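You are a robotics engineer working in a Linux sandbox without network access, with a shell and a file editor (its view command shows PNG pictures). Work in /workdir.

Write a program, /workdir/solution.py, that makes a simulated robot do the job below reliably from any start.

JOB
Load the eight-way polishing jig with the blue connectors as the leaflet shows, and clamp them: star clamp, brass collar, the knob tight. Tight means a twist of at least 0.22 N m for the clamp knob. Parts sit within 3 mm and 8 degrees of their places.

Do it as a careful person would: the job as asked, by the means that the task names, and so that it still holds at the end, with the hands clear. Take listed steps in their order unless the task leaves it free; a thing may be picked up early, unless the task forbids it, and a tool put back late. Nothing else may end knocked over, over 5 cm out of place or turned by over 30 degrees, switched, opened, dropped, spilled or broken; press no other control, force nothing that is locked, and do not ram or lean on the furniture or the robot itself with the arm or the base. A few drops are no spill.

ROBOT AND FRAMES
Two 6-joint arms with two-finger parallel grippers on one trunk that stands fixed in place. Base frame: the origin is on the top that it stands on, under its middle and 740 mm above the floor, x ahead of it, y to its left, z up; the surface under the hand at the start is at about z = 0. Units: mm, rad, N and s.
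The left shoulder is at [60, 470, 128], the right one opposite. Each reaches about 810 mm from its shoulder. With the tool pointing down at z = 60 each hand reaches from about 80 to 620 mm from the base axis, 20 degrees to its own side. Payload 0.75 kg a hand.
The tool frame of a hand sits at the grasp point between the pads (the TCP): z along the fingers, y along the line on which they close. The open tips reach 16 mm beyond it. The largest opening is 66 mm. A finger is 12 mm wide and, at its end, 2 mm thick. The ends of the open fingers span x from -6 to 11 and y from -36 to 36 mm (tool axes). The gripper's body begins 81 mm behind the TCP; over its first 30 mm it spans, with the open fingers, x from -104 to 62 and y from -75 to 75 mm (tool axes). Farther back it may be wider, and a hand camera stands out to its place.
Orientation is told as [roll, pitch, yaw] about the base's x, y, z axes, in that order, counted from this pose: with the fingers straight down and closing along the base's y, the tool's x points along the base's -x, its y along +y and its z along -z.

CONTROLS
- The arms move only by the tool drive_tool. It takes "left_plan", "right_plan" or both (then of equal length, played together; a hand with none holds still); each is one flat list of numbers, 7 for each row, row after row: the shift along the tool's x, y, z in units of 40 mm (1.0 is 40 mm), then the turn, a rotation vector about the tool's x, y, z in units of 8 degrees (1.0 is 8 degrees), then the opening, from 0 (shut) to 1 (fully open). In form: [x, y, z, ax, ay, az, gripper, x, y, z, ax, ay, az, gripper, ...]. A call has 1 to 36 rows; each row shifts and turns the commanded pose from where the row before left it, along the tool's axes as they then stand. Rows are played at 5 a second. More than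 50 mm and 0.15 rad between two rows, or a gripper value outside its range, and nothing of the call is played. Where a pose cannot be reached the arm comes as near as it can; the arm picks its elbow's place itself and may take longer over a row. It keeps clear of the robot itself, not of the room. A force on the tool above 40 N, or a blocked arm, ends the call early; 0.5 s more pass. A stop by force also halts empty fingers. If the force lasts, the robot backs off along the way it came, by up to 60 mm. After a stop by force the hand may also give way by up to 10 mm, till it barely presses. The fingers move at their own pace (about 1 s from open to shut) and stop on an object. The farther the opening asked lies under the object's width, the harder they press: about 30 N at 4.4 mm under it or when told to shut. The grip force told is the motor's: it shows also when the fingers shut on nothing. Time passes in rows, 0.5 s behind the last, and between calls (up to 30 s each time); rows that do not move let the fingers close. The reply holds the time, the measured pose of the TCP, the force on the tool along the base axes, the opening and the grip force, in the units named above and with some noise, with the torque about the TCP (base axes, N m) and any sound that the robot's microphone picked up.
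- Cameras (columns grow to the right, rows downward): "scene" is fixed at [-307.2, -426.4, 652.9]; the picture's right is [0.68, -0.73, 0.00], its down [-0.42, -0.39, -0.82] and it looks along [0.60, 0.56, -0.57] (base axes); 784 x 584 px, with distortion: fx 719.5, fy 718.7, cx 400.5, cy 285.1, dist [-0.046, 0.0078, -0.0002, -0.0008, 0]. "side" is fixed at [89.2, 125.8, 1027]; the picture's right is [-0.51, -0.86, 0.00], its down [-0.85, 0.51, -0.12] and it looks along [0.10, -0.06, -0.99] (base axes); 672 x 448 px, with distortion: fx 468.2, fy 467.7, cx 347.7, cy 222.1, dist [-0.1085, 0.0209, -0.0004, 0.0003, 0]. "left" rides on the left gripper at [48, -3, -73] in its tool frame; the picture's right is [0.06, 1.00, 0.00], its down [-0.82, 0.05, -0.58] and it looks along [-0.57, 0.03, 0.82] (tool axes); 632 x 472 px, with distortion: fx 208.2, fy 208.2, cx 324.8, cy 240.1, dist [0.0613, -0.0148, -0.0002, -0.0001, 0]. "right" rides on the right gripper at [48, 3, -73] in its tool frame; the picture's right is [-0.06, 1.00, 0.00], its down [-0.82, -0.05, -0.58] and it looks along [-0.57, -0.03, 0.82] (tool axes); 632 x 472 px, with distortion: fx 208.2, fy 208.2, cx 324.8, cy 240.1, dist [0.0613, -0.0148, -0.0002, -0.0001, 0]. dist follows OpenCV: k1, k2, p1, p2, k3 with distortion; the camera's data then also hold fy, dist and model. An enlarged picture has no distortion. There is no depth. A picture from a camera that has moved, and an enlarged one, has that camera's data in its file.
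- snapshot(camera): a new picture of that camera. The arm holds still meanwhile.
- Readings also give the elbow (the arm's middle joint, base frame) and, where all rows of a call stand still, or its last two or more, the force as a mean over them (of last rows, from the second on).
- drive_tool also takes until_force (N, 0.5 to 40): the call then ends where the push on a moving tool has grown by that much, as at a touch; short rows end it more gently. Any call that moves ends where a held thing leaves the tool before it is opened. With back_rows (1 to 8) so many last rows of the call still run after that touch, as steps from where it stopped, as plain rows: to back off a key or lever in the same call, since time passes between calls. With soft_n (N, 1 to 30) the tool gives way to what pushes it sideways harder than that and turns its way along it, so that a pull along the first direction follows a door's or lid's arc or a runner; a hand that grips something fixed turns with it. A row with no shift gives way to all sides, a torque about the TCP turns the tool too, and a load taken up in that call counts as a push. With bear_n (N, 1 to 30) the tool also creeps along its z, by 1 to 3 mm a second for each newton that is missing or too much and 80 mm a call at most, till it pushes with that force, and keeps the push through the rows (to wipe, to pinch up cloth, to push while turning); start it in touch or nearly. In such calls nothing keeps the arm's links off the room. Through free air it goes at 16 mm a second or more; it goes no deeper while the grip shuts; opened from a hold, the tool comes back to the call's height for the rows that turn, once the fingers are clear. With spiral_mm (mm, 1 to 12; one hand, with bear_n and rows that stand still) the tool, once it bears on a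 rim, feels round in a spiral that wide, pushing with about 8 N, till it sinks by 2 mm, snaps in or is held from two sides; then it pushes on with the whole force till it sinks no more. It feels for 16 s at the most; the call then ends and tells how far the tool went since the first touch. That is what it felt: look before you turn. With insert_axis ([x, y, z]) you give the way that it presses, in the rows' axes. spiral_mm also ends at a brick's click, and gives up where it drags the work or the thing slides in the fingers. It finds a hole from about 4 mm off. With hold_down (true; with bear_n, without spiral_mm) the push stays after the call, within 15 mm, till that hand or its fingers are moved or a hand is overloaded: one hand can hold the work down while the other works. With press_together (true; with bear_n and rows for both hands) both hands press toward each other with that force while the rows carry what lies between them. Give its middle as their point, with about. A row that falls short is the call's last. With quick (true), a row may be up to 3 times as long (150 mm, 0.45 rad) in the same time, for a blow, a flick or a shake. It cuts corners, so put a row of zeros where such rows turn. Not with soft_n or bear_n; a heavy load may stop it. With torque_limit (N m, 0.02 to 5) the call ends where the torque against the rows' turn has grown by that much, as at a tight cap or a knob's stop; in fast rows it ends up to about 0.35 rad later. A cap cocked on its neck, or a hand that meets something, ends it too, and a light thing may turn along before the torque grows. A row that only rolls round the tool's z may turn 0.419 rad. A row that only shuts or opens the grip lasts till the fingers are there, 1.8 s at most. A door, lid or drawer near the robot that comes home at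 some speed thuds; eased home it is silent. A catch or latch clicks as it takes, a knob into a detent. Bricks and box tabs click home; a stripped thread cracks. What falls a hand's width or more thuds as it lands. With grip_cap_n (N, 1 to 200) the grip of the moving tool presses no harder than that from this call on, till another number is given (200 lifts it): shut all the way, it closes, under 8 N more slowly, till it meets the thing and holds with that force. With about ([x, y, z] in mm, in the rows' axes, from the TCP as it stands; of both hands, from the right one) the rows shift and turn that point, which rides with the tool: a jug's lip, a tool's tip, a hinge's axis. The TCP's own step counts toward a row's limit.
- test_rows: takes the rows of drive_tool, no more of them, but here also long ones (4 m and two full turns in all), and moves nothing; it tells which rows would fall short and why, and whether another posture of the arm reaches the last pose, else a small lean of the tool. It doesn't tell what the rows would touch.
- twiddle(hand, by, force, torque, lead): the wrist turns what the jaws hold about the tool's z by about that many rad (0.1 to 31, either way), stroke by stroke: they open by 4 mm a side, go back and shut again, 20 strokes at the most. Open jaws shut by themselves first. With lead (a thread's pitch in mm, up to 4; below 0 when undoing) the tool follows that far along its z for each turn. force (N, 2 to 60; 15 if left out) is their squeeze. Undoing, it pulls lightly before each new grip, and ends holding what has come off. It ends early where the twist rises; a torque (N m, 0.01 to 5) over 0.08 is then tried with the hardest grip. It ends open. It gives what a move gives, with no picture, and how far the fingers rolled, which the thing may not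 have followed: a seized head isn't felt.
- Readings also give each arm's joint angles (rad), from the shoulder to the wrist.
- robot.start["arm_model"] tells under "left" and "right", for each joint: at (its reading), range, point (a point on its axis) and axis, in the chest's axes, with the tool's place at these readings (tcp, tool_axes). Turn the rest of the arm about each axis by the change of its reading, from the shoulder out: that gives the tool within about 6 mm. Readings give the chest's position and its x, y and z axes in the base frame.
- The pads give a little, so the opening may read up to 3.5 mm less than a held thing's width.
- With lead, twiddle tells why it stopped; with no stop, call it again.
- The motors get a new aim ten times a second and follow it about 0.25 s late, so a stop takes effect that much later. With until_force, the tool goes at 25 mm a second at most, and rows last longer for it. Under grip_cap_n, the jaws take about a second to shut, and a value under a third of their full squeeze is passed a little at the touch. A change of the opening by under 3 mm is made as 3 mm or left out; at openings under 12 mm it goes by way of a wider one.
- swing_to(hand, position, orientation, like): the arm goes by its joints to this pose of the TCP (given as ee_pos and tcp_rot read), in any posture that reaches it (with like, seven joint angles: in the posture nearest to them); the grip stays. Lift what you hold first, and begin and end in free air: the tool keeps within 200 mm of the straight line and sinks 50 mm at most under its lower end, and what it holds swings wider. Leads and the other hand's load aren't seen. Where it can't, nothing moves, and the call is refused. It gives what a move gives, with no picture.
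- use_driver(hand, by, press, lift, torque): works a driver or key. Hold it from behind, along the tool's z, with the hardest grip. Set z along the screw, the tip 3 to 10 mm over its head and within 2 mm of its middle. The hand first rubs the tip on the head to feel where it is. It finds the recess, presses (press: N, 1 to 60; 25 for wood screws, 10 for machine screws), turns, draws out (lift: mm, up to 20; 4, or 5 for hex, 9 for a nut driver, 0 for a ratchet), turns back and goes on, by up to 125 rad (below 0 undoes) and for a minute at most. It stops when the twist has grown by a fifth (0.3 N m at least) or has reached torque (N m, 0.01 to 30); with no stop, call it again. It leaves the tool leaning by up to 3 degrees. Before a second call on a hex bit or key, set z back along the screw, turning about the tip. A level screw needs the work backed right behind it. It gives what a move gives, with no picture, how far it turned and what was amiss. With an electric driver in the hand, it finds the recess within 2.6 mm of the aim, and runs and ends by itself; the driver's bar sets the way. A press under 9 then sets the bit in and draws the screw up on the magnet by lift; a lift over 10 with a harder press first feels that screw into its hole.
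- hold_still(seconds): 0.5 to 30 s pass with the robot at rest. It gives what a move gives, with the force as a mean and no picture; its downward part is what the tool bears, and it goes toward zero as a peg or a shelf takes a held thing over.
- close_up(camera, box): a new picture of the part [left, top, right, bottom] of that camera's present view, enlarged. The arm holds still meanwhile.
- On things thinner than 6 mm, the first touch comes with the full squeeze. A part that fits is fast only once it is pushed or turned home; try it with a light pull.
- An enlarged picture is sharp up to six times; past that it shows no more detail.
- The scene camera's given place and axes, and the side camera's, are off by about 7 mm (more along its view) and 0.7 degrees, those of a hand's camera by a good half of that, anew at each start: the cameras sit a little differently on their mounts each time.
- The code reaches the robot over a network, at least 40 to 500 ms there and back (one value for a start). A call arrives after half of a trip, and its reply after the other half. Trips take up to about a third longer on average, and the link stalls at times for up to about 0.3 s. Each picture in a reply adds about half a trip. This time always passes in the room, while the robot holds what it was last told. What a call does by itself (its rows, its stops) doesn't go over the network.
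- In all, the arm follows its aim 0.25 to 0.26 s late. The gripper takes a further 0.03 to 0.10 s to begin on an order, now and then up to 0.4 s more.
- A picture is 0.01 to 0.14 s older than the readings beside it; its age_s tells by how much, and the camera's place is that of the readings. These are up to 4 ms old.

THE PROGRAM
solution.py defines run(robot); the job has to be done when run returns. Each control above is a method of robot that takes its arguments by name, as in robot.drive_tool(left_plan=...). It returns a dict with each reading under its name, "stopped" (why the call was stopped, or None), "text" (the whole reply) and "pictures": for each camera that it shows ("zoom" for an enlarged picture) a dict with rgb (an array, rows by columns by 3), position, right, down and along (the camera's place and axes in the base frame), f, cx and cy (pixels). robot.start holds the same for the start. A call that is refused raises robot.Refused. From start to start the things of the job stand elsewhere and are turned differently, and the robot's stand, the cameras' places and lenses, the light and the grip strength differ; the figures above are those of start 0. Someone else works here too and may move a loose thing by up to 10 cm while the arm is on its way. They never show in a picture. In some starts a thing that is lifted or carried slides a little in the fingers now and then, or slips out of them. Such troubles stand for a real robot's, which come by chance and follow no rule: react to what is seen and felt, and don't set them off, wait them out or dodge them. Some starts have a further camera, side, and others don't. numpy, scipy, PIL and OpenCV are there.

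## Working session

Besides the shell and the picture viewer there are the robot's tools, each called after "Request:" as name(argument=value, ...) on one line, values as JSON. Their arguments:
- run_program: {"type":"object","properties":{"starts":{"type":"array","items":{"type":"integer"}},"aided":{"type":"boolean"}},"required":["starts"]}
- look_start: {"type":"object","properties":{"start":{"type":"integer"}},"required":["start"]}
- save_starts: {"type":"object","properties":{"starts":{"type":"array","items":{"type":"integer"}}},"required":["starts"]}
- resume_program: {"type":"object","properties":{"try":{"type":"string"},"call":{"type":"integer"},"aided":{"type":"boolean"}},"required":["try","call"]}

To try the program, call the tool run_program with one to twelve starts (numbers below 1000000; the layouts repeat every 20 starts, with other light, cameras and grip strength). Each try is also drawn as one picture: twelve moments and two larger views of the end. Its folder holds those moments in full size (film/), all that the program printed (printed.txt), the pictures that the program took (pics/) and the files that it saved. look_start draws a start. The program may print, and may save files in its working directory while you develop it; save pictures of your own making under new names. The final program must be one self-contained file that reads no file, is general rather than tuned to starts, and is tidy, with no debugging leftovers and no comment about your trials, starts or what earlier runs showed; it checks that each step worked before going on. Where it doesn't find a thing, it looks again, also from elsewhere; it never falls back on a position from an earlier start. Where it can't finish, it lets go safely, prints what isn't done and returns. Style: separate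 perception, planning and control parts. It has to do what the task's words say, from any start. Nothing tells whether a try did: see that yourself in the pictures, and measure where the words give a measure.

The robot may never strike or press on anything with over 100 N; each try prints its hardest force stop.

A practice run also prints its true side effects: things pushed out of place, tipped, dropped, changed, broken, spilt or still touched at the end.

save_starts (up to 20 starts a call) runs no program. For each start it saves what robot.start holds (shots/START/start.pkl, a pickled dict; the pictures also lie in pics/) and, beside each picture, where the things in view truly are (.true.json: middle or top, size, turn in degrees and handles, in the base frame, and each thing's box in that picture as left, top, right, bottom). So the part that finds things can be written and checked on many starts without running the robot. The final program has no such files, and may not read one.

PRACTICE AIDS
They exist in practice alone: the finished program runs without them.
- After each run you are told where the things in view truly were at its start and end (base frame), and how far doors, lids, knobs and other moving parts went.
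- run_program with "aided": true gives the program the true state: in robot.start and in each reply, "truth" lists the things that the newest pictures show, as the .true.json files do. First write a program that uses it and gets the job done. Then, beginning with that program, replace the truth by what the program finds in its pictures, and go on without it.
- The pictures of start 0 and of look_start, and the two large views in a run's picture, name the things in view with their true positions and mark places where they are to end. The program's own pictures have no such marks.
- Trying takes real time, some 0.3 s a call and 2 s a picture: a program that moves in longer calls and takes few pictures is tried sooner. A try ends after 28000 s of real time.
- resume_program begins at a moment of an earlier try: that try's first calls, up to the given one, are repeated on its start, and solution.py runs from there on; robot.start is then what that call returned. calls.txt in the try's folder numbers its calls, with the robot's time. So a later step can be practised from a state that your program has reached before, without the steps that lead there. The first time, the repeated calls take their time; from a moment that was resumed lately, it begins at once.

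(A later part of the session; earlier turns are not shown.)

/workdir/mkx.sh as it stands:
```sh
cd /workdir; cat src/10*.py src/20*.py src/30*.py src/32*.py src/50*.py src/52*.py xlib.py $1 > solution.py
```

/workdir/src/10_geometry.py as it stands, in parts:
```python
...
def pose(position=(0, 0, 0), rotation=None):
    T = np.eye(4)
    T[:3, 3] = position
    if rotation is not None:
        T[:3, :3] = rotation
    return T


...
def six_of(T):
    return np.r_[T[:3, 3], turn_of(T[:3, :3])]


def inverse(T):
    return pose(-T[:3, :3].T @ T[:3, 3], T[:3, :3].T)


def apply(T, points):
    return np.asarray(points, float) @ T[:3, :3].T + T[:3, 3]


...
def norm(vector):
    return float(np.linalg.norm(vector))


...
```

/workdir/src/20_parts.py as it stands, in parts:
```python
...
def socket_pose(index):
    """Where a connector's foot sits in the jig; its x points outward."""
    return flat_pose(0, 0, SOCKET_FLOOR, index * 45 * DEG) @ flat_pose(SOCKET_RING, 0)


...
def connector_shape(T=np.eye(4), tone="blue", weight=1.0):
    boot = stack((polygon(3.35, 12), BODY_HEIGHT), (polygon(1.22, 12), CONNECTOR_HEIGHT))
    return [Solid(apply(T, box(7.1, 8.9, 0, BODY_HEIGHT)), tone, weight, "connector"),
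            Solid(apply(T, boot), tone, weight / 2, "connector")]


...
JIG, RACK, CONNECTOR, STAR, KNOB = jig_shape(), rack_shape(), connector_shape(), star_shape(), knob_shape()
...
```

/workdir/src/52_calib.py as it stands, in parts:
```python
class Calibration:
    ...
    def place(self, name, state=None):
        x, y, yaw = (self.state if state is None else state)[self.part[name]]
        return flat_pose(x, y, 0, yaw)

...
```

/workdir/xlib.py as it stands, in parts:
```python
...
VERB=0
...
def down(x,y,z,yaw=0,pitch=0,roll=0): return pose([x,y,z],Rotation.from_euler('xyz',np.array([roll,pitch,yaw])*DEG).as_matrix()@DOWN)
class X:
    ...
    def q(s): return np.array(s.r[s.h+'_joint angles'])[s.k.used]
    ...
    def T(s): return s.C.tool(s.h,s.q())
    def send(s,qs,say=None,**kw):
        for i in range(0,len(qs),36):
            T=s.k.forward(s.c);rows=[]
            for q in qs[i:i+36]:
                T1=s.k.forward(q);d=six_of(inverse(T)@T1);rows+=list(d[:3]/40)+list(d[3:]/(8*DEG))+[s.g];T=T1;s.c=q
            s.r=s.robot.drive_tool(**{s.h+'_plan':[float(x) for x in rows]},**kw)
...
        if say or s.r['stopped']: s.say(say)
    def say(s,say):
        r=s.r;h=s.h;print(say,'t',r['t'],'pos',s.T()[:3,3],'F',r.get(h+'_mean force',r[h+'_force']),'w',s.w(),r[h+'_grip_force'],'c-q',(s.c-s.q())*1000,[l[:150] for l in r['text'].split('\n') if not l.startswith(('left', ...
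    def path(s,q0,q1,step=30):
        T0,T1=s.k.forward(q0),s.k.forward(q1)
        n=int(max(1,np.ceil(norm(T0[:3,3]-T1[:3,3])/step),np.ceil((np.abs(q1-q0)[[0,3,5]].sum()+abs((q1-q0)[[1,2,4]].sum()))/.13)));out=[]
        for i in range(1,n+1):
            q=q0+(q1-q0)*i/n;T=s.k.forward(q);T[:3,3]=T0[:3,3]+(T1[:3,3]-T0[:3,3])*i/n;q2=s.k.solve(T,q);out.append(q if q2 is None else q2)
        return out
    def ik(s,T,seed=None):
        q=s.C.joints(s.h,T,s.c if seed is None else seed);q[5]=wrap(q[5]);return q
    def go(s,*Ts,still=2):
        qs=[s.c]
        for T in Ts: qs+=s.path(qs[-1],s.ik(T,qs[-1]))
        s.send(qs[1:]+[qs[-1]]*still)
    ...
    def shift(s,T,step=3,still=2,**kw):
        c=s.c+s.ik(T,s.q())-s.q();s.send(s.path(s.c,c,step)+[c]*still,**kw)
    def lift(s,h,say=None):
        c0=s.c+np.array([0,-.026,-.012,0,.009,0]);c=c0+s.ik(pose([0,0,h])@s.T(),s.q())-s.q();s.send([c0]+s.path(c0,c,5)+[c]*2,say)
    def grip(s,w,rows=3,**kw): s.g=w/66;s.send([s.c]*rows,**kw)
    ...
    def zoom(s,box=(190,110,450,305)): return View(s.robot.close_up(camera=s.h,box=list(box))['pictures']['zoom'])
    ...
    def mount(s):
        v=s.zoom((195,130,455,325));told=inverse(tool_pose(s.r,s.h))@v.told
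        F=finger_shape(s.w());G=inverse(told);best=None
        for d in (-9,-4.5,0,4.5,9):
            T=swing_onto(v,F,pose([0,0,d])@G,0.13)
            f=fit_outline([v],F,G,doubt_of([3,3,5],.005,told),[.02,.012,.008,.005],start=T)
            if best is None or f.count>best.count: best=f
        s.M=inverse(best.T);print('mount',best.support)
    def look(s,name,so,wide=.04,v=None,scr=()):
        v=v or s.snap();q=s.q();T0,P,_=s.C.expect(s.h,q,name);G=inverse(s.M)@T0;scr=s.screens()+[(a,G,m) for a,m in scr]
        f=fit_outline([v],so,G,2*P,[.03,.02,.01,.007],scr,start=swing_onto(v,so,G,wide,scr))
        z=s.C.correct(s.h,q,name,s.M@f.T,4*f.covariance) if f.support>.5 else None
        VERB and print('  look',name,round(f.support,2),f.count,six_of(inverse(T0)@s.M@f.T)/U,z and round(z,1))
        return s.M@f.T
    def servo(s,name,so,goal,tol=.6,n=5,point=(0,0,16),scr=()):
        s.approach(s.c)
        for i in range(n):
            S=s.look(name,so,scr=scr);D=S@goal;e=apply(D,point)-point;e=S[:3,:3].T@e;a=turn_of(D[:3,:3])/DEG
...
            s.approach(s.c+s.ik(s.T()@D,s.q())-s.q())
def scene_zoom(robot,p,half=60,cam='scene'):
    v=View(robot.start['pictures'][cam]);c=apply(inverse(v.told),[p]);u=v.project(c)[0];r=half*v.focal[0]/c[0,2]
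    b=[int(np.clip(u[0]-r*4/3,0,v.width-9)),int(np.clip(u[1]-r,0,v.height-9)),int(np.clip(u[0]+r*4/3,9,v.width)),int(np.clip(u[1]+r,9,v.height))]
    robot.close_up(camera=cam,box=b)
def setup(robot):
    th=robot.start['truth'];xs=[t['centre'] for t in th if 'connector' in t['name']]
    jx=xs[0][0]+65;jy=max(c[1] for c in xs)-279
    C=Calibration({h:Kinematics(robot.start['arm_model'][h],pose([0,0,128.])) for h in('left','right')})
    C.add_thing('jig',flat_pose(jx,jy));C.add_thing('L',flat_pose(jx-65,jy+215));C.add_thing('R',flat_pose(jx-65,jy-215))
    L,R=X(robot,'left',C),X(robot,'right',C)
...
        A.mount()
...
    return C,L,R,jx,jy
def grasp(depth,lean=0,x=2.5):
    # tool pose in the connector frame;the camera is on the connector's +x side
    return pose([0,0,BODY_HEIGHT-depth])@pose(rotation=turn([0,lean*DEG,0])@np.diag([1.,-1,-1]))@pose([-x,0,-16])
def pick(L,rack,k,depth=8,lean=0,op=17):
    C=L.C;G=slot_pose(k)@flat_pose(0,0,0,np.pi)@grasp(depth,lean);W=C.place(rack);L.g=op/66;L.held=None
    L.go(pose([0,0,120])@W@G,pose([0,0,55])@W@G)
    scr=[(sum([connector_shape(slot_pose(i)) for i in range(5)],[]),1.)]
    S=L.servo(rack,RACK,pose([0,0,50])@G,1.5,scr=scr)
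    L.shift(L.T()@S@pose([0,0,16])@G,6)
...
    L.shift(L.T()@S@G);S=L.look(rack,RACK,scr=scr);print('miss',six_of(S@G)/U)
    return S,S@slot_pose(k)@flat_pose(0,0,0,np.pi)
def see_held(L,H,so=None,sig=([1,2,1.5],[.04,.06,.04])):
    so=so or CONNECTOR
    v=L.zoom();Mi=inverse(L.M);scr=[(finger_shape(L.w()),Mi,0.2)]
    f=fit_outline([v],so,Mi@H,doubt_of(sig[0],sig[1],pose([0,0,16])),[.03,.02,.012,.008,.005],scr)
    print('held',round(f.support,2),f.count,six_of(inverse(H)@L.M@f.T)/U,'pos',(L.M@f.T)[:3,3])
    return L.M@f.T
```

```bash
cd /workdir && cut -c1-330 runs/010_start0/printed.txt | sed 's/ sd \[[^]]*\]//'
```

```text
mount 1.0
 servo [ -2.84   0.   -10.41] [-0.73  0.85 -0.  ]
 servo [1.21 1.   0.45] [-0.14 -0.15  0.28]
 servo [-0.25 -0.25  0.78] [ 0.03  0.   -0.21]
 servo [-0.64  0.39 -1.82] [-0.01 -0.12  0.05]
 servo [ 0.69  0.45 -0.07] [0.16 0.1  0.4 ]
 servo [-0.37  0.18 -0.14] [-0.11 -0.17 -0.05]
down t 40.7 pos [245.31 149.99  38.47] F [1.23, -0.87, 5.08] w 17.1 0.1 c-q [  0.49  10.88   8.38  10.08  -4.26 -11.41] None 
miss [ 0.74 -0.94  0.1   0.15  0.33  0.04]
shut t 42.2 pos [245.19 150.38  37.72] F [-1.82, 4.18, 3.88] w 7.9 30.0 c-q [  0.49   8.88   8.38  10.08  -5.26 -11.41] None 
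held 0.7 59 [-0.49 -1.55  0.43 -0.56  2.04 -0.38] pos [ 2.9   0.55 27.96]
lift t 44.7 pos [244.95 150.29  63.62] F [0.75, -0.98, -7.88] w 7.9 30.5 c-q [  0.49 -15.52  -2.43   8.58   0.88 -10.35] None 
held 0.77 72 [ 1.66  0.58  0.02  1.05 -3.54 -0.56] pos [ 4.56 -0.02 28.  ]
===== (0, 0) 3 4
held 0.58 56 [ 0.04 -0.14  0.56 -0.21 -0.4   1.06] pos [ 4.58  0.12 27.44]
 servo [ -1.31   1.59 -21.11] [ 0.8  -0.2   1.23]
 servo [-0.05  0.7  -2.15] [-0.09 -0.02 -0.26]
 servo [-0.28 -0.67 -0.42] [0.03 0.31 0.35]
 servo [ 0.31  0.32 -0.32] [ 0.24 -0.23  0.08]
 servo [-1.39 -0.3   1.49] [-0.1  -0.11 -0.29]
 servo [-0.17  0.95 -0.4 ] [0.01 0.33 0.1 ]
spiral t 68.6 pos [304.84  30.36  50.38] F [0.28, -0.21, 7.9] w 7.9 29.8 c-q [ -1.81  -3.48 -19.95   8.56  43.03  -7.62] stopped in row 3 (left hand): it sank and bears again, or is held from two sides; the commanded pose is now the measured one ['the left tool went since the first touch: [-0.9, 0.8, -7.3]', 'stopped in row 3 (l
held 0.59 53 [-0.55 -0.3   0.55 -1.12  3.48 -0.28] pos [ 4.01  0.42 26.91]
   foot [-0.91 -0.4   1.14 -1.48  4.06 -0.1 ]
zero t 70.1 pos [304.97  30.16  50.06] F [4.81, -8.42, 2.57] w 7.9 30.3 c-q [ -1.81  -3.48 -20.95   8.56  45.03  -7.62] None 
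lift t 72.1 pos [304.77  30.41  72.36] F [1.04, -2.4, -7.7] w 7.9 30.4 c-q [ -1.81 -24.69 -26.17   8.32  41.44  -6.95] None 
===== (0, 1.5) 3 4
held 0.73 73 [ 1.68  0.58  1.07  1.07 -3.62  0.31] pos [ 5.71 -0.16 25.89]
 servo [ -1.88   2.83 -30.71] [ 1.56  2.53 -0.11]
 servo [0.12 0.92 0.36] [-0.16 -0.12  0.33]
 servo [-0.   -0.39  0.74] [ 0.1   0.28 -0.13]
spiral t 96.9 pos [304.19  28.83  49.16] F [0.37, 1.71, 8.06] w 7.9 30.3 c-q [ -7.9  -13.84  -7.97  12.77  26.47 -16.73] None ['the left tool went since the first touch: [-1.0, -1.5, -0.1]']
held 0.66 66 [-0.35 -0.32  0.69 -0.76  2.2  -0.55] pos [ 5.33  0.17 25.21]
   foot [-0.19  0.47  2.62 -1.15  1.33 -0.22]
zero t 98.5 pos [304.22  28.82  49.79] F [-3.29, 12.82, -1.41] w 7.9 29.9 c-q [ -7.9  -13.84  -5.97  12.77  24.47 -16.73] None 
lift t 100.4 pos [292.71  22.39  69.79] F [1.45, -1.83, -7.07] w 7.9 29.9 c-q [-32.9  -40.7   -9.46   9.76  22.78 -32.69] None 
===== (1.5, 0) 3 4
held 0.8 83 [ 0.84  0.04  0.2  -0.03 -0.96  0.72] pos [ 6.17  0.13 25.01]
 servo [ 11.87  12.55 -28.7 ] [ 1.67  3.   -0.09]
 servo [-0.06  0.34  0.32] [-0.25 -0.28 -0.06]
spiral t 123.3 pos [304.28  28.76  49.  ] F [0.81, -0.89, 7.75] w 7.9 29.9 c-q [ -8.32  -9.6  -12.8    4.76  29.77 -50.11] None ['the left tool went since the first touch: [-0.4, -0.3, -0.2]']
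held 0.66 68 [-0.73 -0.11  0.43 -0.31  1.83  0.01] pos [ 5.43  0.24 24.6 ]
   foot [ 0.2   0.43  2.89 -0.76  0.89  2.26]
zero t 124.9 pos [304.25  28.87  49.03] F [8.2, -0.42, 7.41] w 7.9 30.0 c-q [ -8.32  -9.6  -12.8    4.76  29.77 -52.11] None 
lift t 126.9 pos [283.25  21.39  65.12] F [0.78, 1.03, -6.66] w 7.9 29.7 c-q [-50.32 -32.01 -37.58  -0.25  39.95 -66.08] None 
===== (-1.5, -1.5) 4 4
held 0.68 77 [ 0.86 -0.15 -0.17 -0.71 -0.81 -0.03] pos [ 6.29  0.39 24.78]
 servo [ 26.85  12.27 -23.07] [1.58 2.07 0.26]
 servo [0.52 0.75 1.19] [ 0.15  0.07 -0.27]
 servo [-2.18 -1.29  0.18] [ 0.03 -0.16  0.15]
 servo [ 1.83  1.26 -1.3 ] [-0.16  0.36  0.12]
 servo [-0.3   1.01 -0.44] [ 0.15 -0.04 -0.4 ]
 servo [ 0.35 -0.91  1.66] [-0.22  0.01  0.09]
spiral t 148.5 pos [305.87  29.04  48.97] F [-0.33, -0.03, 8.38] w 7.9 30.6 c-q [ -9.65  -2.99 -25.78  -9.92  37.88   7.58] stopped in row 3 (left hand): it sank and bears again, or is held from two sides; the commanded pose is now the measured one ['the left tool went since the first touch: [-0.8, 1.8, -8.4]', 'stopped in row 3
held 0.7 72 [-0.67  0.17  0.43  0.55  0.66  0.13] pos [ 5.62  0.21 24.35]
   foot [ 0.49 -0.31  3.19  0.64  0.56  0.34]
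zero t 150.1 pos [305.99  28.87  49.71] F [6.21, -11.15, 3.86] w 7.9 30.1 c-q [ -9.65  -0.99 -26.78  -9.92  39.88   7.58] None 
lift t 152.0 pos [305.35  30.64  71.33] F [1.18, -2.2, -7.34] w 7.9 29.8 c-q [ -9.65 -13.86 -49.13  -8.25  50.07   6.79] None 
===== (0, -2.5) 5 4
held 0.81 96 [ 1.23  0.23  0.26  0.3  -1.03  1.2 ] pos [ 6.85 -0.03 24.11]
 servo [  2.     1.71 -31.22] [0.27 1.77 1.19]
 servo [0.64 0.02 1.26] [-0.05 -0.2   0.23]
 servo [-0.2  -0.1  -1.36] [ 0.2   0.06 -0.16]
spiral t 164.9 pos [305.32  29.67  49.17] F [3.33, -6.54, 7.91] w 7.9 30.4 c-q [ -6.31   8.3  -44.69  -0.77  53.88  -7.4 ] stopped in row 3 (left hand): it sank and bears again, or is held from two sides; the commanded pose is now the measured one ['the left tool went since the first touch: [-3.4, 2.6, -9.1]', 'stopped in row 3 
held 0.65 67 [-1.06 -0.14  0.34 -0.23  1.42 -1.2 ] pos [ 5.79  0.14 23.78]
   foot [ 0.72 -0.3   3.5  -0.71  2.06 -1.05]
zero t 166.4 pos [305.33  29.66  49.18] F [5.2, -8.96, 3.2] w 7.9 30.2 c-q [ -6.31   8.3  -44.69  -0.77  53.88  -7.4 ] None 
lift t 168.4 pos [305.07  30.8   72.33] F [1.13, -2.51, -7.29] w 7.9 30.0 c-q [ -6.31  -9.31 -53.32   1.03  50.09  -6.78] None 
===== (0, 1.5) 3 8
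held 0.76 80 [ 1.03  0.27 -0.15  0.4  -1.21  0.4 ] pos [ 6.82 -0.14 23.94]
 servo [ -2.32   1.7  -32.21] [ 1.45  3.14 -0.83]
 servo [-0.28  0.67  0.2 ] [-0.06 -0.27  0.25]
 servo [ 0.99 -0.99  0.61] [-0.01  0.05 -0.3 ]
 servo [-0.22  1.12 -1.06] [-0.08  0.36  0.21]
 servo [-0.89 -0.75  1.99] [-0.02 -0.22 -0.23]
 servo [ 0.16 -0.06 -1.6 ] [ 0.12 -0.09  0.29]
spiral t 191.1 pos [303.96  28.95  49.28] F [1.81, -0.48, 11.02] w 7.9 30.0 c-q [ -4.58  15.36 -57.95  10.61  79.97 -17.21] stopped in row 3 (left hand): it sank and bears again, or is held from two sides; the commanded pose is now the measured one ['the left tool went since the first touch: [0.2, 1.3, -8.6]', 'stopped in row 3 
held 0.69 73 [-0.64 -0.11  0.95 -0.09  0.63 -1.65] pos [ 6.17 -0.03 23.  ]
   foot [ 0.54  0.58  4.03 -1.45  1.41 -0.82]
zero t 192.6 pos [304.14  28.55  49.28] F [5.92, -10.61, 3.43] w 7.9 29.8 c-q [ -4.58  15.36 -57.95  10.61  81.97 -17.21] None 
lift t 194.6 pos [303.21  29.51  71.73] F [1.77, -4.67, -6.45] w 7.9 29.9 c-q [ -4.58   2.56 -77.42   8.75  91.22 -16.64] None 
===== (-1.5, 0) 3 2
held 0.75 83 [ 1.19  0.2  -0.34  0.28 -1.66  1.22] pos [ 7.36 -0.21 23.35]
 servo [ -0.73  -1.54 -29.2 ] [2.1  1.53 0.14]
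 servo [-0.12  0.93 -1.39] [-0.05  0.27  0.22]
 servo [ 0.77  0.52 -1.34] [0.17 0.11 0.12]
 servo [-0.74  0.13 -0.7 ] [ 0.06 -0.12 -0.32]
 servo [1.6  0.47 0.44] [0.01 0.17 0.25]
 servo [-0.72 -2.15  1.59] [-0.17 -0.45 -0.19]
spiral t 215.6 pos [305.41  27.95  49.  ] F [-2.73, 4.37, 5.74] w 7.9 30.2 c-q [ -4.98 -13.21  -0.31  12.18   0.14  -7.1 ] stopped in row 3 (left hand): it sank and bears again, or is held from two sides; the commanded pose is now the measured one ['the left tool went since the first touch: [-0.5, 0.2, -7.9]', 'stopped in row 3 
held 0.62 66 [-0.86 -0.09  0.87 -0.38  1.84 -0.67] pos [ 6.48 -0.12 22.49]
   foot [ 0.7   0.01  4.43 -0.62  0.61 -0.98]
zero t 217.1 pos [305.32  28.08  48.42] F [6.16, -11.5, 4.23] w 7.9 30.1 c-q [ -4.98 -13.21  -2.31  12.18   2.14  -7.1 ] None 
lift t 219.1 pos [305.48  28.58  70.09] F [1.11, -2.04, -7.4] w 7.9 30.3 c-q [ -4.98 -31.45 -15.19  14.17   8.24  -9.08] None 
```

```bash
cd /workdir
python3 - <<'E'
s=open('/workdir/xlib.py').read()
s=s.replace("""        if say or s.r['stopped']: s.say(say)""","""            if s.r['stopped']: s.c=s.q();break
        if say or s.r['stopped']: s.say(say)""")
s=s.replace("""r['stopped'],[l for l in r['text'].split('\\n') if not l.startswith(('left','right','t:','chest','truth'))][:4] or '')""","""[l[:150] for l in r['text'].split('\\n') if not l.startswith(('left','right','t:','chest','truth'))][:4] or '')""")
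s=s.replace("print(' servo',e,a)","(VERB or i==n-1) and print(' servo',e,a)").replace("if norm(e[:2])<tol and norm(a)<1.2 or i==n-1: return S","if norm(e[:2])<tol and norm(a)<1.2 or i==n-1: s.e=(i,e);return S")
a=s.index("    R.go(down(260,-480,260))");b=s.index("    return C,L,R,jx,jy")
s=s[:a]+"""    R.go(down(260,-330,200));L.go(down(260,330,200))
    for A,sg,nm in ((R,-1,'R'),(L,1,'L')):
        A.mount()
        A.go(down(jx+20,jy+120*sg,220));A.look('jig',JIG,.15)
        A.go(down(jx-25,jy+25*sg,150,-45*sg));A.look('jig',JIG,.08)
        A.go(down(jx+25,jy+25*sg,150,-135*sg));A.look('jig',JIG,.08)
        A.go(down(jx-65,jy+215*sg,150));A.look(nm,RACK,.08)
        A.go(down(260,480*sg,220))
"""+s[b:]
s=s.replace("; ",";").replace("L.shift(L.T()@S@G,say='down')","L.shift(L.T()@S@G)").replace("S=L.servo(rack,RACK,pose([0,0,16])@G,scr=scr)","S=L.servo(rack,RACK,pose([0,0,16])@G,1.,scr=scr)")
s=s.replace("""'sd',np.sqrt(np.diag(f.covariance))/U,""","")
open('/workdir/xlib.py','w').write(s)
E
cat > x3.py <<'E'
import pickle
def run(robot):
    C,L,R,jx,jy=setup(robot);done=[]
    for A,rack,slots,socks in ((R,'R',(4,2,1,0),(4,5,6,7)),(L,'L',(0,1,3,4),(0,1,2,3))):
        for k,n in zip(slots,socks):
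            print('=====',k,n)
            S,H=pick(A,rack,k,depth=9)
            A.grip(0);A.lift(25);H[1,3]=0;H=see_held(A,H,sig=([1,1,.4],[.04,.05,.03]));A.held=(CONNECTOR,H)
            G=socket_pose(n)@inverse(H);W=C.place('jig')
            A.go(pose([0,0,90])@A.T(),pose([0,0,110])@W@G,pose([0,0,60])@W@G)
            scr=[(sum([connector_shape(socket_pose(i)) for i in done],[]),1.)]
            S=A.servo('jig',JIG,pose([0,0,50])@G,2,scr=scr)
            A.shift(A.T()@S@pose([0,0,14])@G,6)
            S=A.servo('jig',JIG,pose([0,0,14])@G,.7,point=H[:3,3],scr=scr);print(A.e)
            def foot():
                S=A.look('jig',JIG,scr=scr);f=six_of(inverse(S@socket_pose(n))@H)/U;print('   foot',f);return f
            A.shift(pose([0,0,-24])@A.T(),1.5,until_force=4,say='in')
            if foot()[2]>4:
                A.send([A.c]*3,'spiral',bear_n=4,spiral_mm=4);foot()
            done.append(n);A.zoom()
            A.grip(13);A.c=A.c+np.array([0,.008,.006,0,-.004,0]);A.lift(60);A.held=None
            A.go(pose([0,0,60])@A.T())
        A.go(down(260,480*(1 if A is L else -1),220))
    scene_zoom(robot,[jx,jy,40],70)
    pickle.dump((C.state,C.covariance,L.M,R.M,L.c,R.c),open('state.pkl','wb'))
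E
sh mkx.sh x3.py
```

```text
(no output)
```

Request:
run_program(starts=[0], aided=true)

```text
start 0: the program crashed; ended at 355 s after 199 calls; force stops 0; side effects: none; picture: runs/011_start0/film.png
truly, at the start (base frame, mm): unpolished connector middle [240.0, 279.0, 36.0], turned -90.0 degrees; unpolished connector middle [240.0, 247.0, 36.0], turned -90.0 degrees; unpolished connector middle [240.0, 183.0, 36.0], turned -90.0 degrees; unpolished connector middle [240.0, 151.0, 36.0], turned -90.0 degrees; unpolished connector middle [240.0, -151.0, 36.0], turned -90.0 degrees; unpolished connector middle [240.0, -215.0, 36.0], turned -90.0 degrees; unpolished connector middle [240.0, -247.0, 36.0], turned -90.0 degrees; unpolished connector middle [240.0, -279.0, 36.0], turned -90.0 degrees; star clamp middle [344.0, 327.0, 17.0], turned 115.0 degrees; brass collar middle [387.0, -94.0, 6.0], turned -49.0 degrees; clamp knob middle [314.0, -292.0, 10.0], turned 58.0 degrees; unpolished connector middle [240.0, -183.0, 36.0], turned -90.0 degrees; unpolished connector middle [240.0, 215.0, 36.0], turned -90.0 degrees; eight-way polishing jig middle [305.0, 0.0, 56.0], turned -90.0 degrees; leaflet middle [574.0, 79.0, 133.0], turned -100.0 degrees; scrap tray middle [310.0, -460.0, 18.0], turned -90.0 degrees
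truly, at the end (base frame, mm): unpolished connector middle [240.0, 279.0, 36.0], turned -90.0 degrees; unpolished connector middle [240.0, 247.0, 36.0], turned -90.0 degrees; unpolished connector middle [240.0, 183.0, 36.0], turned -90.0 degrees; unpolished connector middle [341.0, 0.0, 48.0], turned 91.0 degrees; unpolished connector middle [269.0, 0.0, 48.0], turned -90.0 degrees; unpolished connector middle [279.0, -25.0, 48.0], turned -45.0 degrees; unpolished connector middle [304.0, -36.0, 48.0], turned 0.0 degrees; unpolished connector middle [330.0, -25.0, 48.0], turned 45.0 degrees; star clamp middle [344.0, 327.0, 17.0], turned 115.0 degrees; brass collar middle [387.0, -94.0, 6.0], turned -49.0 degrees; clamp knob middle [314.0, -292.0, 10.0], turned 58.0 degrees; eight-way polishing jig middle [305.0, 0.0, 56.0], turned -90.0 degrees; brass thumb nut middle [305.0, -600.0, 53.0], turned -90.0 degrees; scrap tray middle [310.0, -460.0, 18.0], turned -90.0 degrees; unpolished connector middle [240.0, -183.0, 36.0], turned -90.0 degrees; leaflet middle [574.0, 79.0, 133.0], turned -100.0 degrees
2  -0.23 12.22 -0.02 -0.26  0.02]
spiral t 221.3 pos [306.89 -31.67  50.1 ] F [1.18, 0.41, 8.23] w 7.9 29.8 c-q [  1. -16. -16.   0.  33.   8.] ['the right tool went since the first touch: [-0.3, 0.6, -0.1]']
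   foot [-0.73  0.52 -0.11 -0.   -0.17  0.49]
===== 0 7
miss [ 2.39 -0.2  -0.66 -0.09 -0.06 -0.12]
held 0.73 71 [-0.73 -0.11 -0.07 -0.11  0.14 -0.11] pos [ 4.13  0.11 28.7 ]
(1, array([-0.18, -0.61,  1.26]))
in t 268.6 pos [328.53 -22.5   61.7 ] F [0.4, -0.5, -1.0] w 7.9 29.9 c-q [0. 0. 0. 0. 0. 0.] ["stopped in row 4 (right hand): the force on the tool changed by as much as was asked; the commanded pose now lies on the row's line, as far along as t"]
   foot [-0.44 -0.04 10.9  -0.06 -0.29 -0.07]
spiral t 287.2 pos [327.45 -24.02  50.25] F [2.44, 1.98, 8.01] w 7.9 29.7 c-q [ -2.  12. -61.   5.  70. -19.] ['the right tool went since the first touch: [-1.7, -1.8, 0.0]']
   foot [-0.5  -1.04 -0.03  0.88 -0.32 -0.9 ]
===== 0 0
miss [-0.05  0.29  1.82  0.36 -0.07 -0.06]
held 0.82 69 [ 1.08 -0.26 -0.07 -0.75 -1.17 -0.69] pos [ 3.5   0.26 31.19]
 servo [-0.11 -2.09  2.64] [-0.15  0.04  0.06]
(4, array([-0.11, -2.09,  2.64]))
in t 345.4 pos [341.23   2.36  62.2 ] F [-4.8, 8.8, -2.3] w 7.9 29.9 c-q [0. 0. 0. 0. 0. 0.] ["stopped in row 4 (left hand): the force on the tool changed by as much as was asked; the commanded pose now lies on the row's line, as far along as th"]
   foot [ 0.13  2.93 10.19  0.39  0.16  0.06]
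spiral t 349.2 pos [339.75  -1.54  52.91] F [-1.95, 2.5, 5.45] w 7.9 30.0 c-q [0. 0. 0. 0. 0. 0.] ['the left tool went since the first touch: [-1.0, -0.7, -7.9]', 'stopped in row 3 (left hand): it sank and bears again, or is held from two sides; the commanded pose is now the measured one']
   foot [-0.09 -0.47 -0.33  1.13 -0.61 -0.19]
Traceback (most recent call last):
  File "solution.py", line 669, in run
    A.go(pose([0,0,60])@A.T())
    ~~~~^^^^^^^^^^^^^^^^^^^^^^
  File "solution.py", line 578, in go
    for T in Ts: qs+=s.path(qs[-1],s.ik(T,qs[-1]))
                                   ~~~~^^^^^^^^^^
  File "solution.py", line 575, in ik
    q=s.C.joints(s.h,T,s.c if seed is None else seed);q[5]=wrap(q[5]);return q
                                                                ~^^^
TypeError: 'NoneType' object is not subscriptable
```

```bash
cd /workdir; cut -c1-230 runs/011_start0/printed.txt | sed 's/c-q \[[^]]*\]//' | head -50; tail -2 runs/011_start0/calls.txt
```

```text
mount 1.0
mount 1.0
===== 4 4
miss [-1.14  0.92  0.59 -0.01 -0.07  0.07]
held 0.83 75 [ 1.2  -0.16 -0.12 -0.5  -1.45 -0.03] pos [ 2.52  0.17 30.01]
(1, array([0.37, 0.46, 1.39]))
in t 82.5 pos [273.82  -0.04  58.48] F [1.9, 3.7, -0.7] w 7.9 29.9  ["stopped in row 8 (right hand): the force on the tool changed by as much as was asked; the commanded pose now lies on the row's line, as f
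   foot [-0.77  0.24  6.72  0.13 -0.18 -0.14]
spiral t 101.1 pos [273.02  -0.97  51.83] F [0.63, 0.9, 8.22] w 7.9 30.5  ['the right tool went since the first touch: [-0.4, -1.0, -0.1]']
   foot [-0.32  0.54 -0.48 -1.1   0.37  0.68]
===== 2 5
miss [ 0.58 -0.36 -0.36 -0.03 -0.03  0.05]
held 0.86 81 [ 1.06  0.1  -0.16  0.35 -1.46 -0.28] pos [ 4.13 -0.1  29.11]
 servo [0.54 0.57 0.15] [0.1  0.12 0.03]
(4, array([0.54, 0.57, 0.15]))
in t 153.3 pos [283.07 -24.83  59.29] F [-4.2, -9.2, -2.6] w 7.9 30.1  ["stopped in row 6 (right hand): the force on the tool changed by as much as was asked; the commanded pose now lies on the row's line, a
   foot [ 1.78  0.74  8.49  0.2  -0.53  0.03]
spiral t 156.9 pos [284.82 -23.13  51.16] F [-1.64, -3.25, 5.58] w 7.9 29.5  ['the right tool went since the first touch: [0.3, 0.1, -6.9]', 'stopped in row 3 (right hand): it sank and bears again, or is hel
   foot [-0.64  1.06 -0.37  0.55 -0.56  0.21]
===== 1 6
miss [ 0.64  0.23 -0.78 -0.15 -0.01 -0.1 ]
held 0.84 80 [ 0.73  0.02 -0.2   0.21  0.18 -0.44] pos [ 3.86 -0.02 28.72]
(1, array([ 0.09, -0.36,  0.07]))
in t 202.3 pos [306.04 -32.2   62.76] F [1.7, 2.9, -0.2] w 7.9 29.8  ["stopped in row 4 (right hand): the force on the tool changed by as much as was asked; the commanded pose now lies on the row's line, as 
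   foot [-0.2  -0.23 12.22 -0.02 -0.26  0.02]
spiral t 221.3 pos [306.89 -31.67  50.1 ] F [1.18, 0.41, 8.23] w 7.9 29.8  ['the right tool went since the first touch: [-0.3, 0.6, -0.1]']
   foot [-0.73  0.52 -0.11 -0.   -0.17  0.49]
===== 0 7
miss [ 2.39 -0.2  -0.66 -0.09 -0.06 -0.12]
held 0.73 71 [-0.73 -0.11 -0.07 -0.11  0.14 -0.11] pos [ 4.13  0.11 28.7 ]
(1, array([-0.18, -0.61,  1.26]))
in t 268.6 pos [328.53 -22.5   61.7 ] F [0.4, -0.5, -1.0] w 7.9 29.9  ["stopped in row 4 (right hand): the force on the tool changed by as much as was asked; the commanded pose now lies on the row's line, as
   foot [-0.44 -0.04 10.9  -0.06 -0.29 -0.07]
spiral t 287.2 pos [327.45 -24.02  50.25] F [2.44, 1.98, 8.01] w 7.9 29.7  ['the right tool went since the first touch: [-1.7, -1.8, 0.0]']
   foot [-0.5  -1.04 -0.03  0.88 -0.32 -0.9 ]
===== 0 0
miss [-0.05  0.29  1.82  0.36 -0.07 -0.06]
held 0.82 69 [ 1.08 -0.26 -0.07 -0.75 -1.17 -0.69] pos [ 3.5   0.26 31.19]
 servo [-0.11 -2.09  2.64] [-0.15  0.04  0.06]
(4, array([-0.11, -2.09,  2.64]))
in t 345.4 pos [341.23   2.36  62.2 ] F [-4.8, 8.8, -2.3] w 7.9 29.9  ["stopped in row 4 (left hand): the force on the tool changed by as much as was asked; the commanded pose now lies on the row's line, as 
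   foot [ 0.13  2.93 10.19  0.39  0.16  0.06]
spiral t 349.2 pos [339.75  -1.54  52.91] F [-1.95, 2.5, 5.45] w 7.9 30.0  ['the left tool went since the first touch: [-1.0, -0.7, -7.9]', 'stopped in row 3 (left hand): it sank and bears again, or is held 
   foot [-0.09 -0.47 -0.33  1.13 -0.61 -0.19]
Traceback (most recent call last):
  File "solution.py", line 669, in run
198 350.9 s drive_tool
199 354.8 s drive_tool
```

```bash
cd /workdir
cat > t4.py <<'E'
import json,glob,numpy as np,cv2,pickle
S={'L':np.array([60,470,128.]),'R':np.array([60,-470,128.])}
def st(a,p,out,lean):
    l=np.radians(lean);w=np.array([p[0]+216*np.sin(l)*np.cos(out),p[1]+216*np.sin(l)*np.sin(out),p[2]+216*np.cos(l)]);return np.linalg.norm(w-S[a])
for jx in (255,305):
  for jy in (0,50,100,150):
    print(jx,jy)
    for a in 'LR':
      for lean in (0,24):
        print('  ',a,lean,'sock',[int(st(a,(jx+36*np.cos(k*np.pi/4),jy+36*np.sin(k*np.pi/4),36),k*np.pi/4,lean)) for k in range(8)],'Rrack',[int(st(a,(jx-65,jy-151-32*k,24),np.pi,lean)) for k in range(5)])
for s in range(20):
    T={}
    for f in glob.glob(f'shots/{s}/pics/*.true.json'):
        for v in json.load(open(f)).values():
            if isinstance(v,list):
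                for x in v: T[x['name']+(str(x['centre']) if x['name']=='leaflet' else '')]=x
    print(s,*[(k[:7],[int(c) for c in v['centre'][:2]])+((v['yaw'],) if 'leaf' in k else ()) for k,v in sorted(T.items()) if k[:5] in('eight','star ','clamp') or k=='brass collar' or ('leaf' in k and v['centre'][1]>-350)])
E
python3 t4.py
```

```text
255 0
   L 0 sock [538, 511, 491, 491, 511, 538, 556, 556] Rrack [644, 675, 706, 737, 768]
   L 24 sock [577, 487, 411, 410, 486, 577, 633, 633] Rrack [629, 660, 692, 724, 755]
   R 0 sock [538, 556, 556, 538, 511, 491, 491, 511] Rrack [362, 334, 307, 281, 256]
   R 24 sock [577, 633, 633, 577, 486, 410, 411, 487] Rrack [335, 304, 274, 245, 216]
255 50
   L 0 sock [495, 468, 448, 446, 465, 492, 511, 512] Rrack [596, 626, 657, 688, 719]
   L 24 sock [537, 448, 369, 364, 438, 529, 587, 590] Rrack [580, 611, 643, 674, 706]
   R 0 sock [582, 601, 602, 584, 557, 537, 536, 555] Rrack [406, 378, 349, 322, 295]
   R 24 sock [619, 678, 680, 625, 535, 457, 453, 527] Rrack [382, 352, 321, 291, 261]
255 100
   L 0 sock [453, 427, 406, 403, 421, 447, 467, 469] Rrack [548, 579, 609, 640, 671]
   L 24 sock [499, 413, 331, 319, 391, 481, 541, 548] Rrack [530, 562, 593, 625, 657]
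   R 0 sock [627, 646, 648, 631, 604, 583, 581, 600] Rrack [452, 423, 394, 365, 337]
   R 24 sock [661, 723, 728, 674, 583, 505, 498, 568] Rrack [431, 400, 369, 338, 308]
255 150
   L 0 sock [413, 388, 366, 361, 378, 404, 424, 428] Rrack [501, 531, 561, 592, 623]
   L 24 sock [463, 380, 295, 276, 344, 434, 496, 507] Rrack [482, 513, 544, 576, 607]
   R 0 sock [673, 693, 695, 678, 651, 630, 628, 646] Rrack [499, 469, 439, 410, 381]
   R 24 sock [705, 769, 776, 723, 632, 553, 543, 611] Rrack [480, 448, 417, 386, 356]
305 0
   L 0 sock [561, 534, 513, 511, 529, 555, 575, 577] Rrack [656, 686, 717, 747, 778]
   L 24 sock [606, 517, 436, 426, 496, 588, 650, 657] Rrack [634, 666, 697, 728, 760]
   R 0 sock [561, 577, 575, 555, 529, 511, 513, 534] Rrack [383, 356, 331, 307, 285]
   R 24 sock [606, 657, 650, 588, 496, 426, 436, 517] Rrack [344, 315, 286, 258, 231]
305 50
   L 0 sock [520, 494, 472, 468, 485, 511, 532, 535] Rrack [609, 639, 669, 699, 730]
   L 24 sock [568, 481, 398, 382, 449, 541, 605, 615] Rrack [585, 617, 648, 679, 711]
   R 0 sock [603, 621, 620, 600, 573, 555, 556, 577] Rrack [425, 398, 371, 345, 320]
   R 24 sock [646, 700, 696, 636, 544, 472, 477, 555] Rrack [391, 361, 332, 302, 274]
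305 100
   L 0 sock [480, 455, 432, 426, 442, 468, 490, 494] Rrack [562, 592, 622, 652, 682]
   L 24 sock [532, 448, 362, 340, 403, 495, 561, 575] Rrack [537, 568, 599, 630, 662]
   R 0 sock [647, 665, 665, 646, 619, 600, 600, 620] Rrack [469, 441, 413, 386, 360]
   R 24 sock [687, 744, 743, 684, 592, 518, 519, 595] Rrack [439, 408, 378, 348, 319]
305 150
   L 0 sock [443, 418, 395, 387, 401, 427, 449, 455] Rrack [516, 545, 575, 605, 635]
   L 24 sock [499, 419, 331, 299, 358, 449, 517, 536] Rrack [488, 519, 550, 581, 613]
   R 0 sock [691, 710, 711, 692, 665, 645, 645, 664] Rrack [514, 485, 457, 429, 401]
   R 24 sock [729, 788, 790, 732, 640, 565, 563, 636] Rrack [486, 456, 425, 395, 365]
0 ('brass c', [387, -94]) ('clamp k', [314, -292]) ('eight-w', [305, 0]) ('leaflet', [574, 79], -100.0) ('star cl', [344, 327])
1 ('brass c', [263, -235]) ('clamp k', [309, -172]) ('eight-w', [255, 0]) ('leaflet', [538, -72], -96.0) ('star cl', [44, 319])
2 ('brass c', [408, -153]) ('clamp k', [370, -95]) ('eight-w', [305, 50]) ('leaflet', [583, 14], -95.0) ('star cl', [131, 131])
3 ('brass c', [63, -189]) ('clamp k', [347, -131]) ('eight-w', [255, 100]) ('leaflet', [551, 86], -91.0) ('star cl', [315, 236])
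4 ('brass c', [390, 264]) ('clamp k', [281, -144]) ('star cl', [275, 268])
5 ('brass c', [325, -167]) ('clamp k', [164, 22]) ('star cl', [108, 135])
6 ('brass c', [112, -129]) ('clamp k', [170, 74]) ('star cl', [72, 196])
7 ('brass c', [350, -155]) ('clamp k', [165, -99]) ('eight-w', [305, 50]) ('leaflet', [535, 146], -83.0) ('star cl', [341, 292])
8 ('brass c', [330, -211]) ('clamp k', [166, 80]) ('eight-w', [305, 50]) ('leaflet', [577, 12], -102.0) ('star cl', [118, 237])
9 ('brass c', [151, 133]) ('clamp k', [113, 16]) ('star cl', [342, 455])
10 ('brass c', [315, -97]) ('clamp k', [401, -157]) ('eight-w', [305, 0]) ('leaflet', [596, 112], -97.0) ('star cl', [84, 140])
11 ('brass c', [418, 23]) ('clamp k', [353, 107]) ('eight-w', [305, 0]) ('leaflet', [595, 8], -100.0) ('star cl', [128, 235])
12 ('brass c', [137, 67]) ('clamp k', [119, -346]) ('eight-w', [255, 0]) ('leaflet', [503, -40], -86.0) ('star cl', [310, 268])
13 ('brass c', [183, -51]) ('clamp k', [43, -207]) ('eight-w', [305, 50]) ('leaflet', [506, 176], -86.0) ('star cl', [325, 225])
14 ('brass c', [142, -170]) ('clamp k', [453, -24]) ('eight-w', [305, 50]) ('leaflet', [607, -16], -94.0) ('star cl', [69, 314])
15 ('brass c', [424, -215]) ('clamp k', [136, -12]) ('eight-w', [305, 50]) ('leaflet', [553, 106], -97.0) ('star cl', [349, 352])
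16 ('brass c', [374, -66]) ('clamp k', [305, -95]) ('eight-w', [305, 50]) ('leaflet', [599, 17], -101.0) ('star cl', [362, 207])
17 ('brass c', [346, -59]) ('clamp k', [402, 23]) ('eight-w', [305, 50]) ('leaflet', [568, 158], -93.0) ('star cl', [153, 35])
18 ('brass c', [357, 182]) ('clamp k', [398, -180]) ('eight-w', [305, 50]) ('leaflet', [537, 78], -88.0) ('star cl', [353, 293])
19 ('brass c', [405, 137]) ('clamp k', [348, -107]) ('eight-w', [255, 50]) ('leaflet', [558, 41], -91.0) ('star cl', [293, 225])
```

```bash
cd /workdir
python3 - <<'E'
s=open('/workdir/xlib.py').read()
s=s.replace("""    def go(s,*Ts,still=2):
        qs=[s.c]
        for T in Ts: qs+=s.path(qs[-1],s.ik(T,qs[-1]))""","""    def pull(s,T):
        d=apply(T,[0,0,-200])-s.k.points[1];m=np.sqrt(588**2-d[2]**2);h=norm(d[:2])
        return T if h<m else pose([*(d[:2]*(m/h-1)),0])@T
    def go(s,*Ts,still=2):
        qs=[s.c]
        for T in Ts: qs+=s.path(qs[-1],s.ik(s.pull(T),qs[-1]))""")
open('/workdir/xlib.py','w').write(s)
s=open('/workdir/x3.py').read()
s=s.replace("S,H=pick(A,rack,k,depth=9)","S,H=pick(A,rack,k,depth=9,lean=24 if A is R else 0,x=3.5)")
s=s.replace("A.shift(pose([0,0,-24])@A.T(),1.5,until_force=4,say='in')","ax=[float(x) for x in -H[:3,2]];A.send([A.c]*12,'in',bear_n=3,insert_axis=ax)")
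s=s.replace("bear_n=4,spiral_mm=4)","bear_n=4,spiral_mm=4,insert_axis=ax)").replace("G,.7,point","G,1.,n=3,point")
s=s.replace("A.c=A.c+np.array([0,.008,.006,0,-.004,0]);A.lift(60)","A.c=A.q()+np.array([0,.008,.008,0,-.004,0]);A.lift(45,'up')")
open('/workdir/x3.py','w').write(s)
s=open('/workdir/xlib.py').read()
s=s.replace("def pick(L,rack,k,depth=8,lean=0,op=17):","def pick(L,rack,k,depth=8,lean=0,op=17,x=2.5):").replace("@grasp(depth,lean);W","@grasp(depth,lean,x);W")
open('/workdir/xlib.py','w').write(s)
E
sh mkx.sh x3.py
```

```text
(no output)
```

Request:
run_program(starts=[0], aided=true)

```text
start 0: the program ran to its end; ended at 491 s after 296 calls; force stops 0; side effects: none; picture: runs/012_start0/film.png
truly, at the start (base frame, mm): unpolished connector middle [240.0, 279.0, 36.0], turned -90.0 degrees; unpolished connector middle [240.0, 247.0, 36.0], turned -90.0 degrees; unpolished connector middle [240.0, 183.0, 36.0], turned -90.0 degrees; unpolished connector middle [240.0, 151.0, 36.0], turned -90.0 degrees; unpolished connector middle [240.0, -151.0, 36.0], turned -90.0 degrees; unpolished connector middle [240.0, -215.0, 36.0], turned -90.0 degrees; unpolished connector middle [240.0, -247.0, 36.0], turned -90.0 degrees; unpolished connector middle [240.0, -279.0, 36.0], turned -90.0 degrees; star clamp middle [344.0, 327.0, 17.0], turned 115.0 degrees; brass collar middle [387.0, -94.0, 6.0], turned -49.0 degrees; clamp knob middle [314.0, -292.0, 10.0], turned 58.0 degrees; unpolished connector middle [240.0, -183.0, 36.0], turned -90.0 degrees; unpolished connector middle [240.0, 215.0, 36.0], turned -90.0 degrees; eight-way polishing jig middle [305.0, 0.0, 56.0], turned -90.0 degrees; leaflet middle [574.0,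 79.0, 133.0], turned -100.0 degrees; scrap tray middle [310.0, -460.0, 18.0], turned -90.0 degrees
truly, at the end (base frame, mm): unpolished connector middle [279.0, 26.0, 48.0], turned -135.0 degrees; unpolished connector middle [305.0, 36.0, 48.0], turned -179.0 degrees; unpolished connector middle [330.0, 26.0, 48.0], turned 136.0 degrees; unpolished connector middle [341.0, 1.0, 48.0], turned 91.0 degrees; unpolished connector middle [269.0, 0.0, 48.0], turned -90.0 degrees; unpolished connector middle [280.0, -25.0, 48.0], turned -45.0 degrees; unpolished connector middle [305.0, -35.0, 48.0], turned 0.0 degrees; unpolished connector middle [331.0, -25.0, 48.0], turned 45.0 degrees; star clamp middle [344.0, 327.0, 17.0], turned 115.0 degrees; brass collar middle [387.0, -94.0, 6.0], turned -49.0 degrees; clamp knob middle [314.0, -292.0, 10.0], turned 58.0 degrees; brass thumb nut middle [305.0, -600.0, 53.0], turned -90.0 degrees; scrap tray middle [310.0, -460.0, 18.0], turned -90.0 degrees; guide pulley middle [305.0, -642.0, 23.0], turned -90.0 degrees; bridge bar middle [305.0, -700.0, 41.0], turned -90.0 degrees; capstan roller middle [305.0, -700.0, 23.0], turned -90.0 degrees
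t 305.5 pos [338.63  -0.18  52.16] F [0.69, -2.38, 8.38] w 7.9 30.3 c-q [0. 0. 0. 0. 0. 0.] ['the left tool went since the first touch: [-0.8, 0.9, -7.4]', 'stopped in row 3 (left hand): it sank and bears again, or is held from two sides; the commanded pose is now the measured one']
   foot [ 0.25  0.49 -0.87 -0.98 -0.3  -0.2 ]
up t 310.4 pos [339.47  -0.99 100.69] F [1.63, -2.27, -6.76] w 12.9 0.2 c-q [  0.   -17.3    6.85  -0.5   -3.63   3.71] 
===== 1 1
miss [-0.4   0.11  0.99  0.22 -0.14  0.06]
held 0.88 77 [ 1.01 -0.26 -0.05 -0.47 -1.47 -0.38] pos [ 4.04  0.26 30.36]
(0, array([ 0.18, -0.33, -2.58]))
in t 353.0 pos [330.37  22.72  58.82] F [1.44, -2.51, 6.34] w 7.9 30.1 c-q [ -0.71  17.33 -13.39  -7.27  25.79  -2.97] 
   foot [ 0.15 -0.2   6.91 -0.4   0.46  0.23]
spiral t 370.8 pos [328.61  22.99  51.86] F [0.94, -1.86, 8.27] w 7.9 30.4 c-q [ -8.71  27.33 -55.39   6.73  74.79 -32.97] ['the left tool went since the first touch: [-1.7, 0.4, -0.2]']
   foot [-0.61  0.51 -0.55 -1.23 -0.11  1.38]
up t 376.1 pos [316.82  18.56  89.1 ] F [1.31, -2.6, -7.52] w 12.9 0.2 c-q [-23.   -34.75   0.94  -2.54 -11.27  -2.75] 
===== 3 2
 servo [ 0.26  0.01 -0.45] [-0.05 -0.26  0.54]
miss [-0.11  0.26 -0.13  0.02  0.27 -0.06]
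held 0.8 72 [ 0.8  -0.12 -0.09  0.08 -1.03 -0.35] pos [ 4.33  0.12 29.25]
 servo [-0.34  0.57 -1.84] [-0.28  0.32  0.14]
(2, array([-0.34,  0.57, -1.84]))
in t 429.8 pos [305.96  31.19  57.74] F [0.09, -0.43, 6.53] w 7.9 30.5 c-q [-23.93  -7.7   -6.58 -14.22   8.    -1.08] 
   foot [-0.53 -0.06  6.64  0.28  0.27  0.09]
spiral t 432.8 pos [306.25  31.87  50.63] F [0.46, -1.58, 7.11] w 7.9 29.9 c-q [0. 0. 0. 0. 0. 0.] ['the left tool went since the first touch: [0.1, 0.0, -6.8]', 'stopped in row 3 (left hand): it sank and bears again, or is held from two sides; the commanded pose is now the measured one']
   foot [-0.46  0.   -0.28  0.25  0.22  0.21]
up t 437.7 pos [305.63  32.   100.34] F [1.65, -2.36, -7.07] w 12.9 0.1 c-q [ 0.   -7.85 -5.31  0.44  5.07  1.93] 
===== 4 3
miss [-0.67 -0.68  0.94  0.1  -0.02 -0.19]
held 0.77 63 [ 1.13 -0.09 -0.01  0.08 -0.09  0.02] pos [ 3.95  0.08 30.25]
 servo [ 0.68 -1.79  2.84] [-0.32 -0.23  0.17]
(2, array([ 0.68, -1.79,  2.84]))
in t 480.7 pos [283.12  22.83  53.68] F [0.14, -1.24, 4.52] w 7.9 30.0 c-q [ -3.89   7.44 -12.79   1.29  38.46   1.19] 
   foot [-0.03 -0.08  1.47  0.29  0.32  0.  ]
up t 485.4 pos [283.17  25.07  93.27] F [0.88, -2.21, -6.96] w 12.9 0.0 c-q [  2.   -19.4   -9.8    0.17   8.11   1.34]
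```

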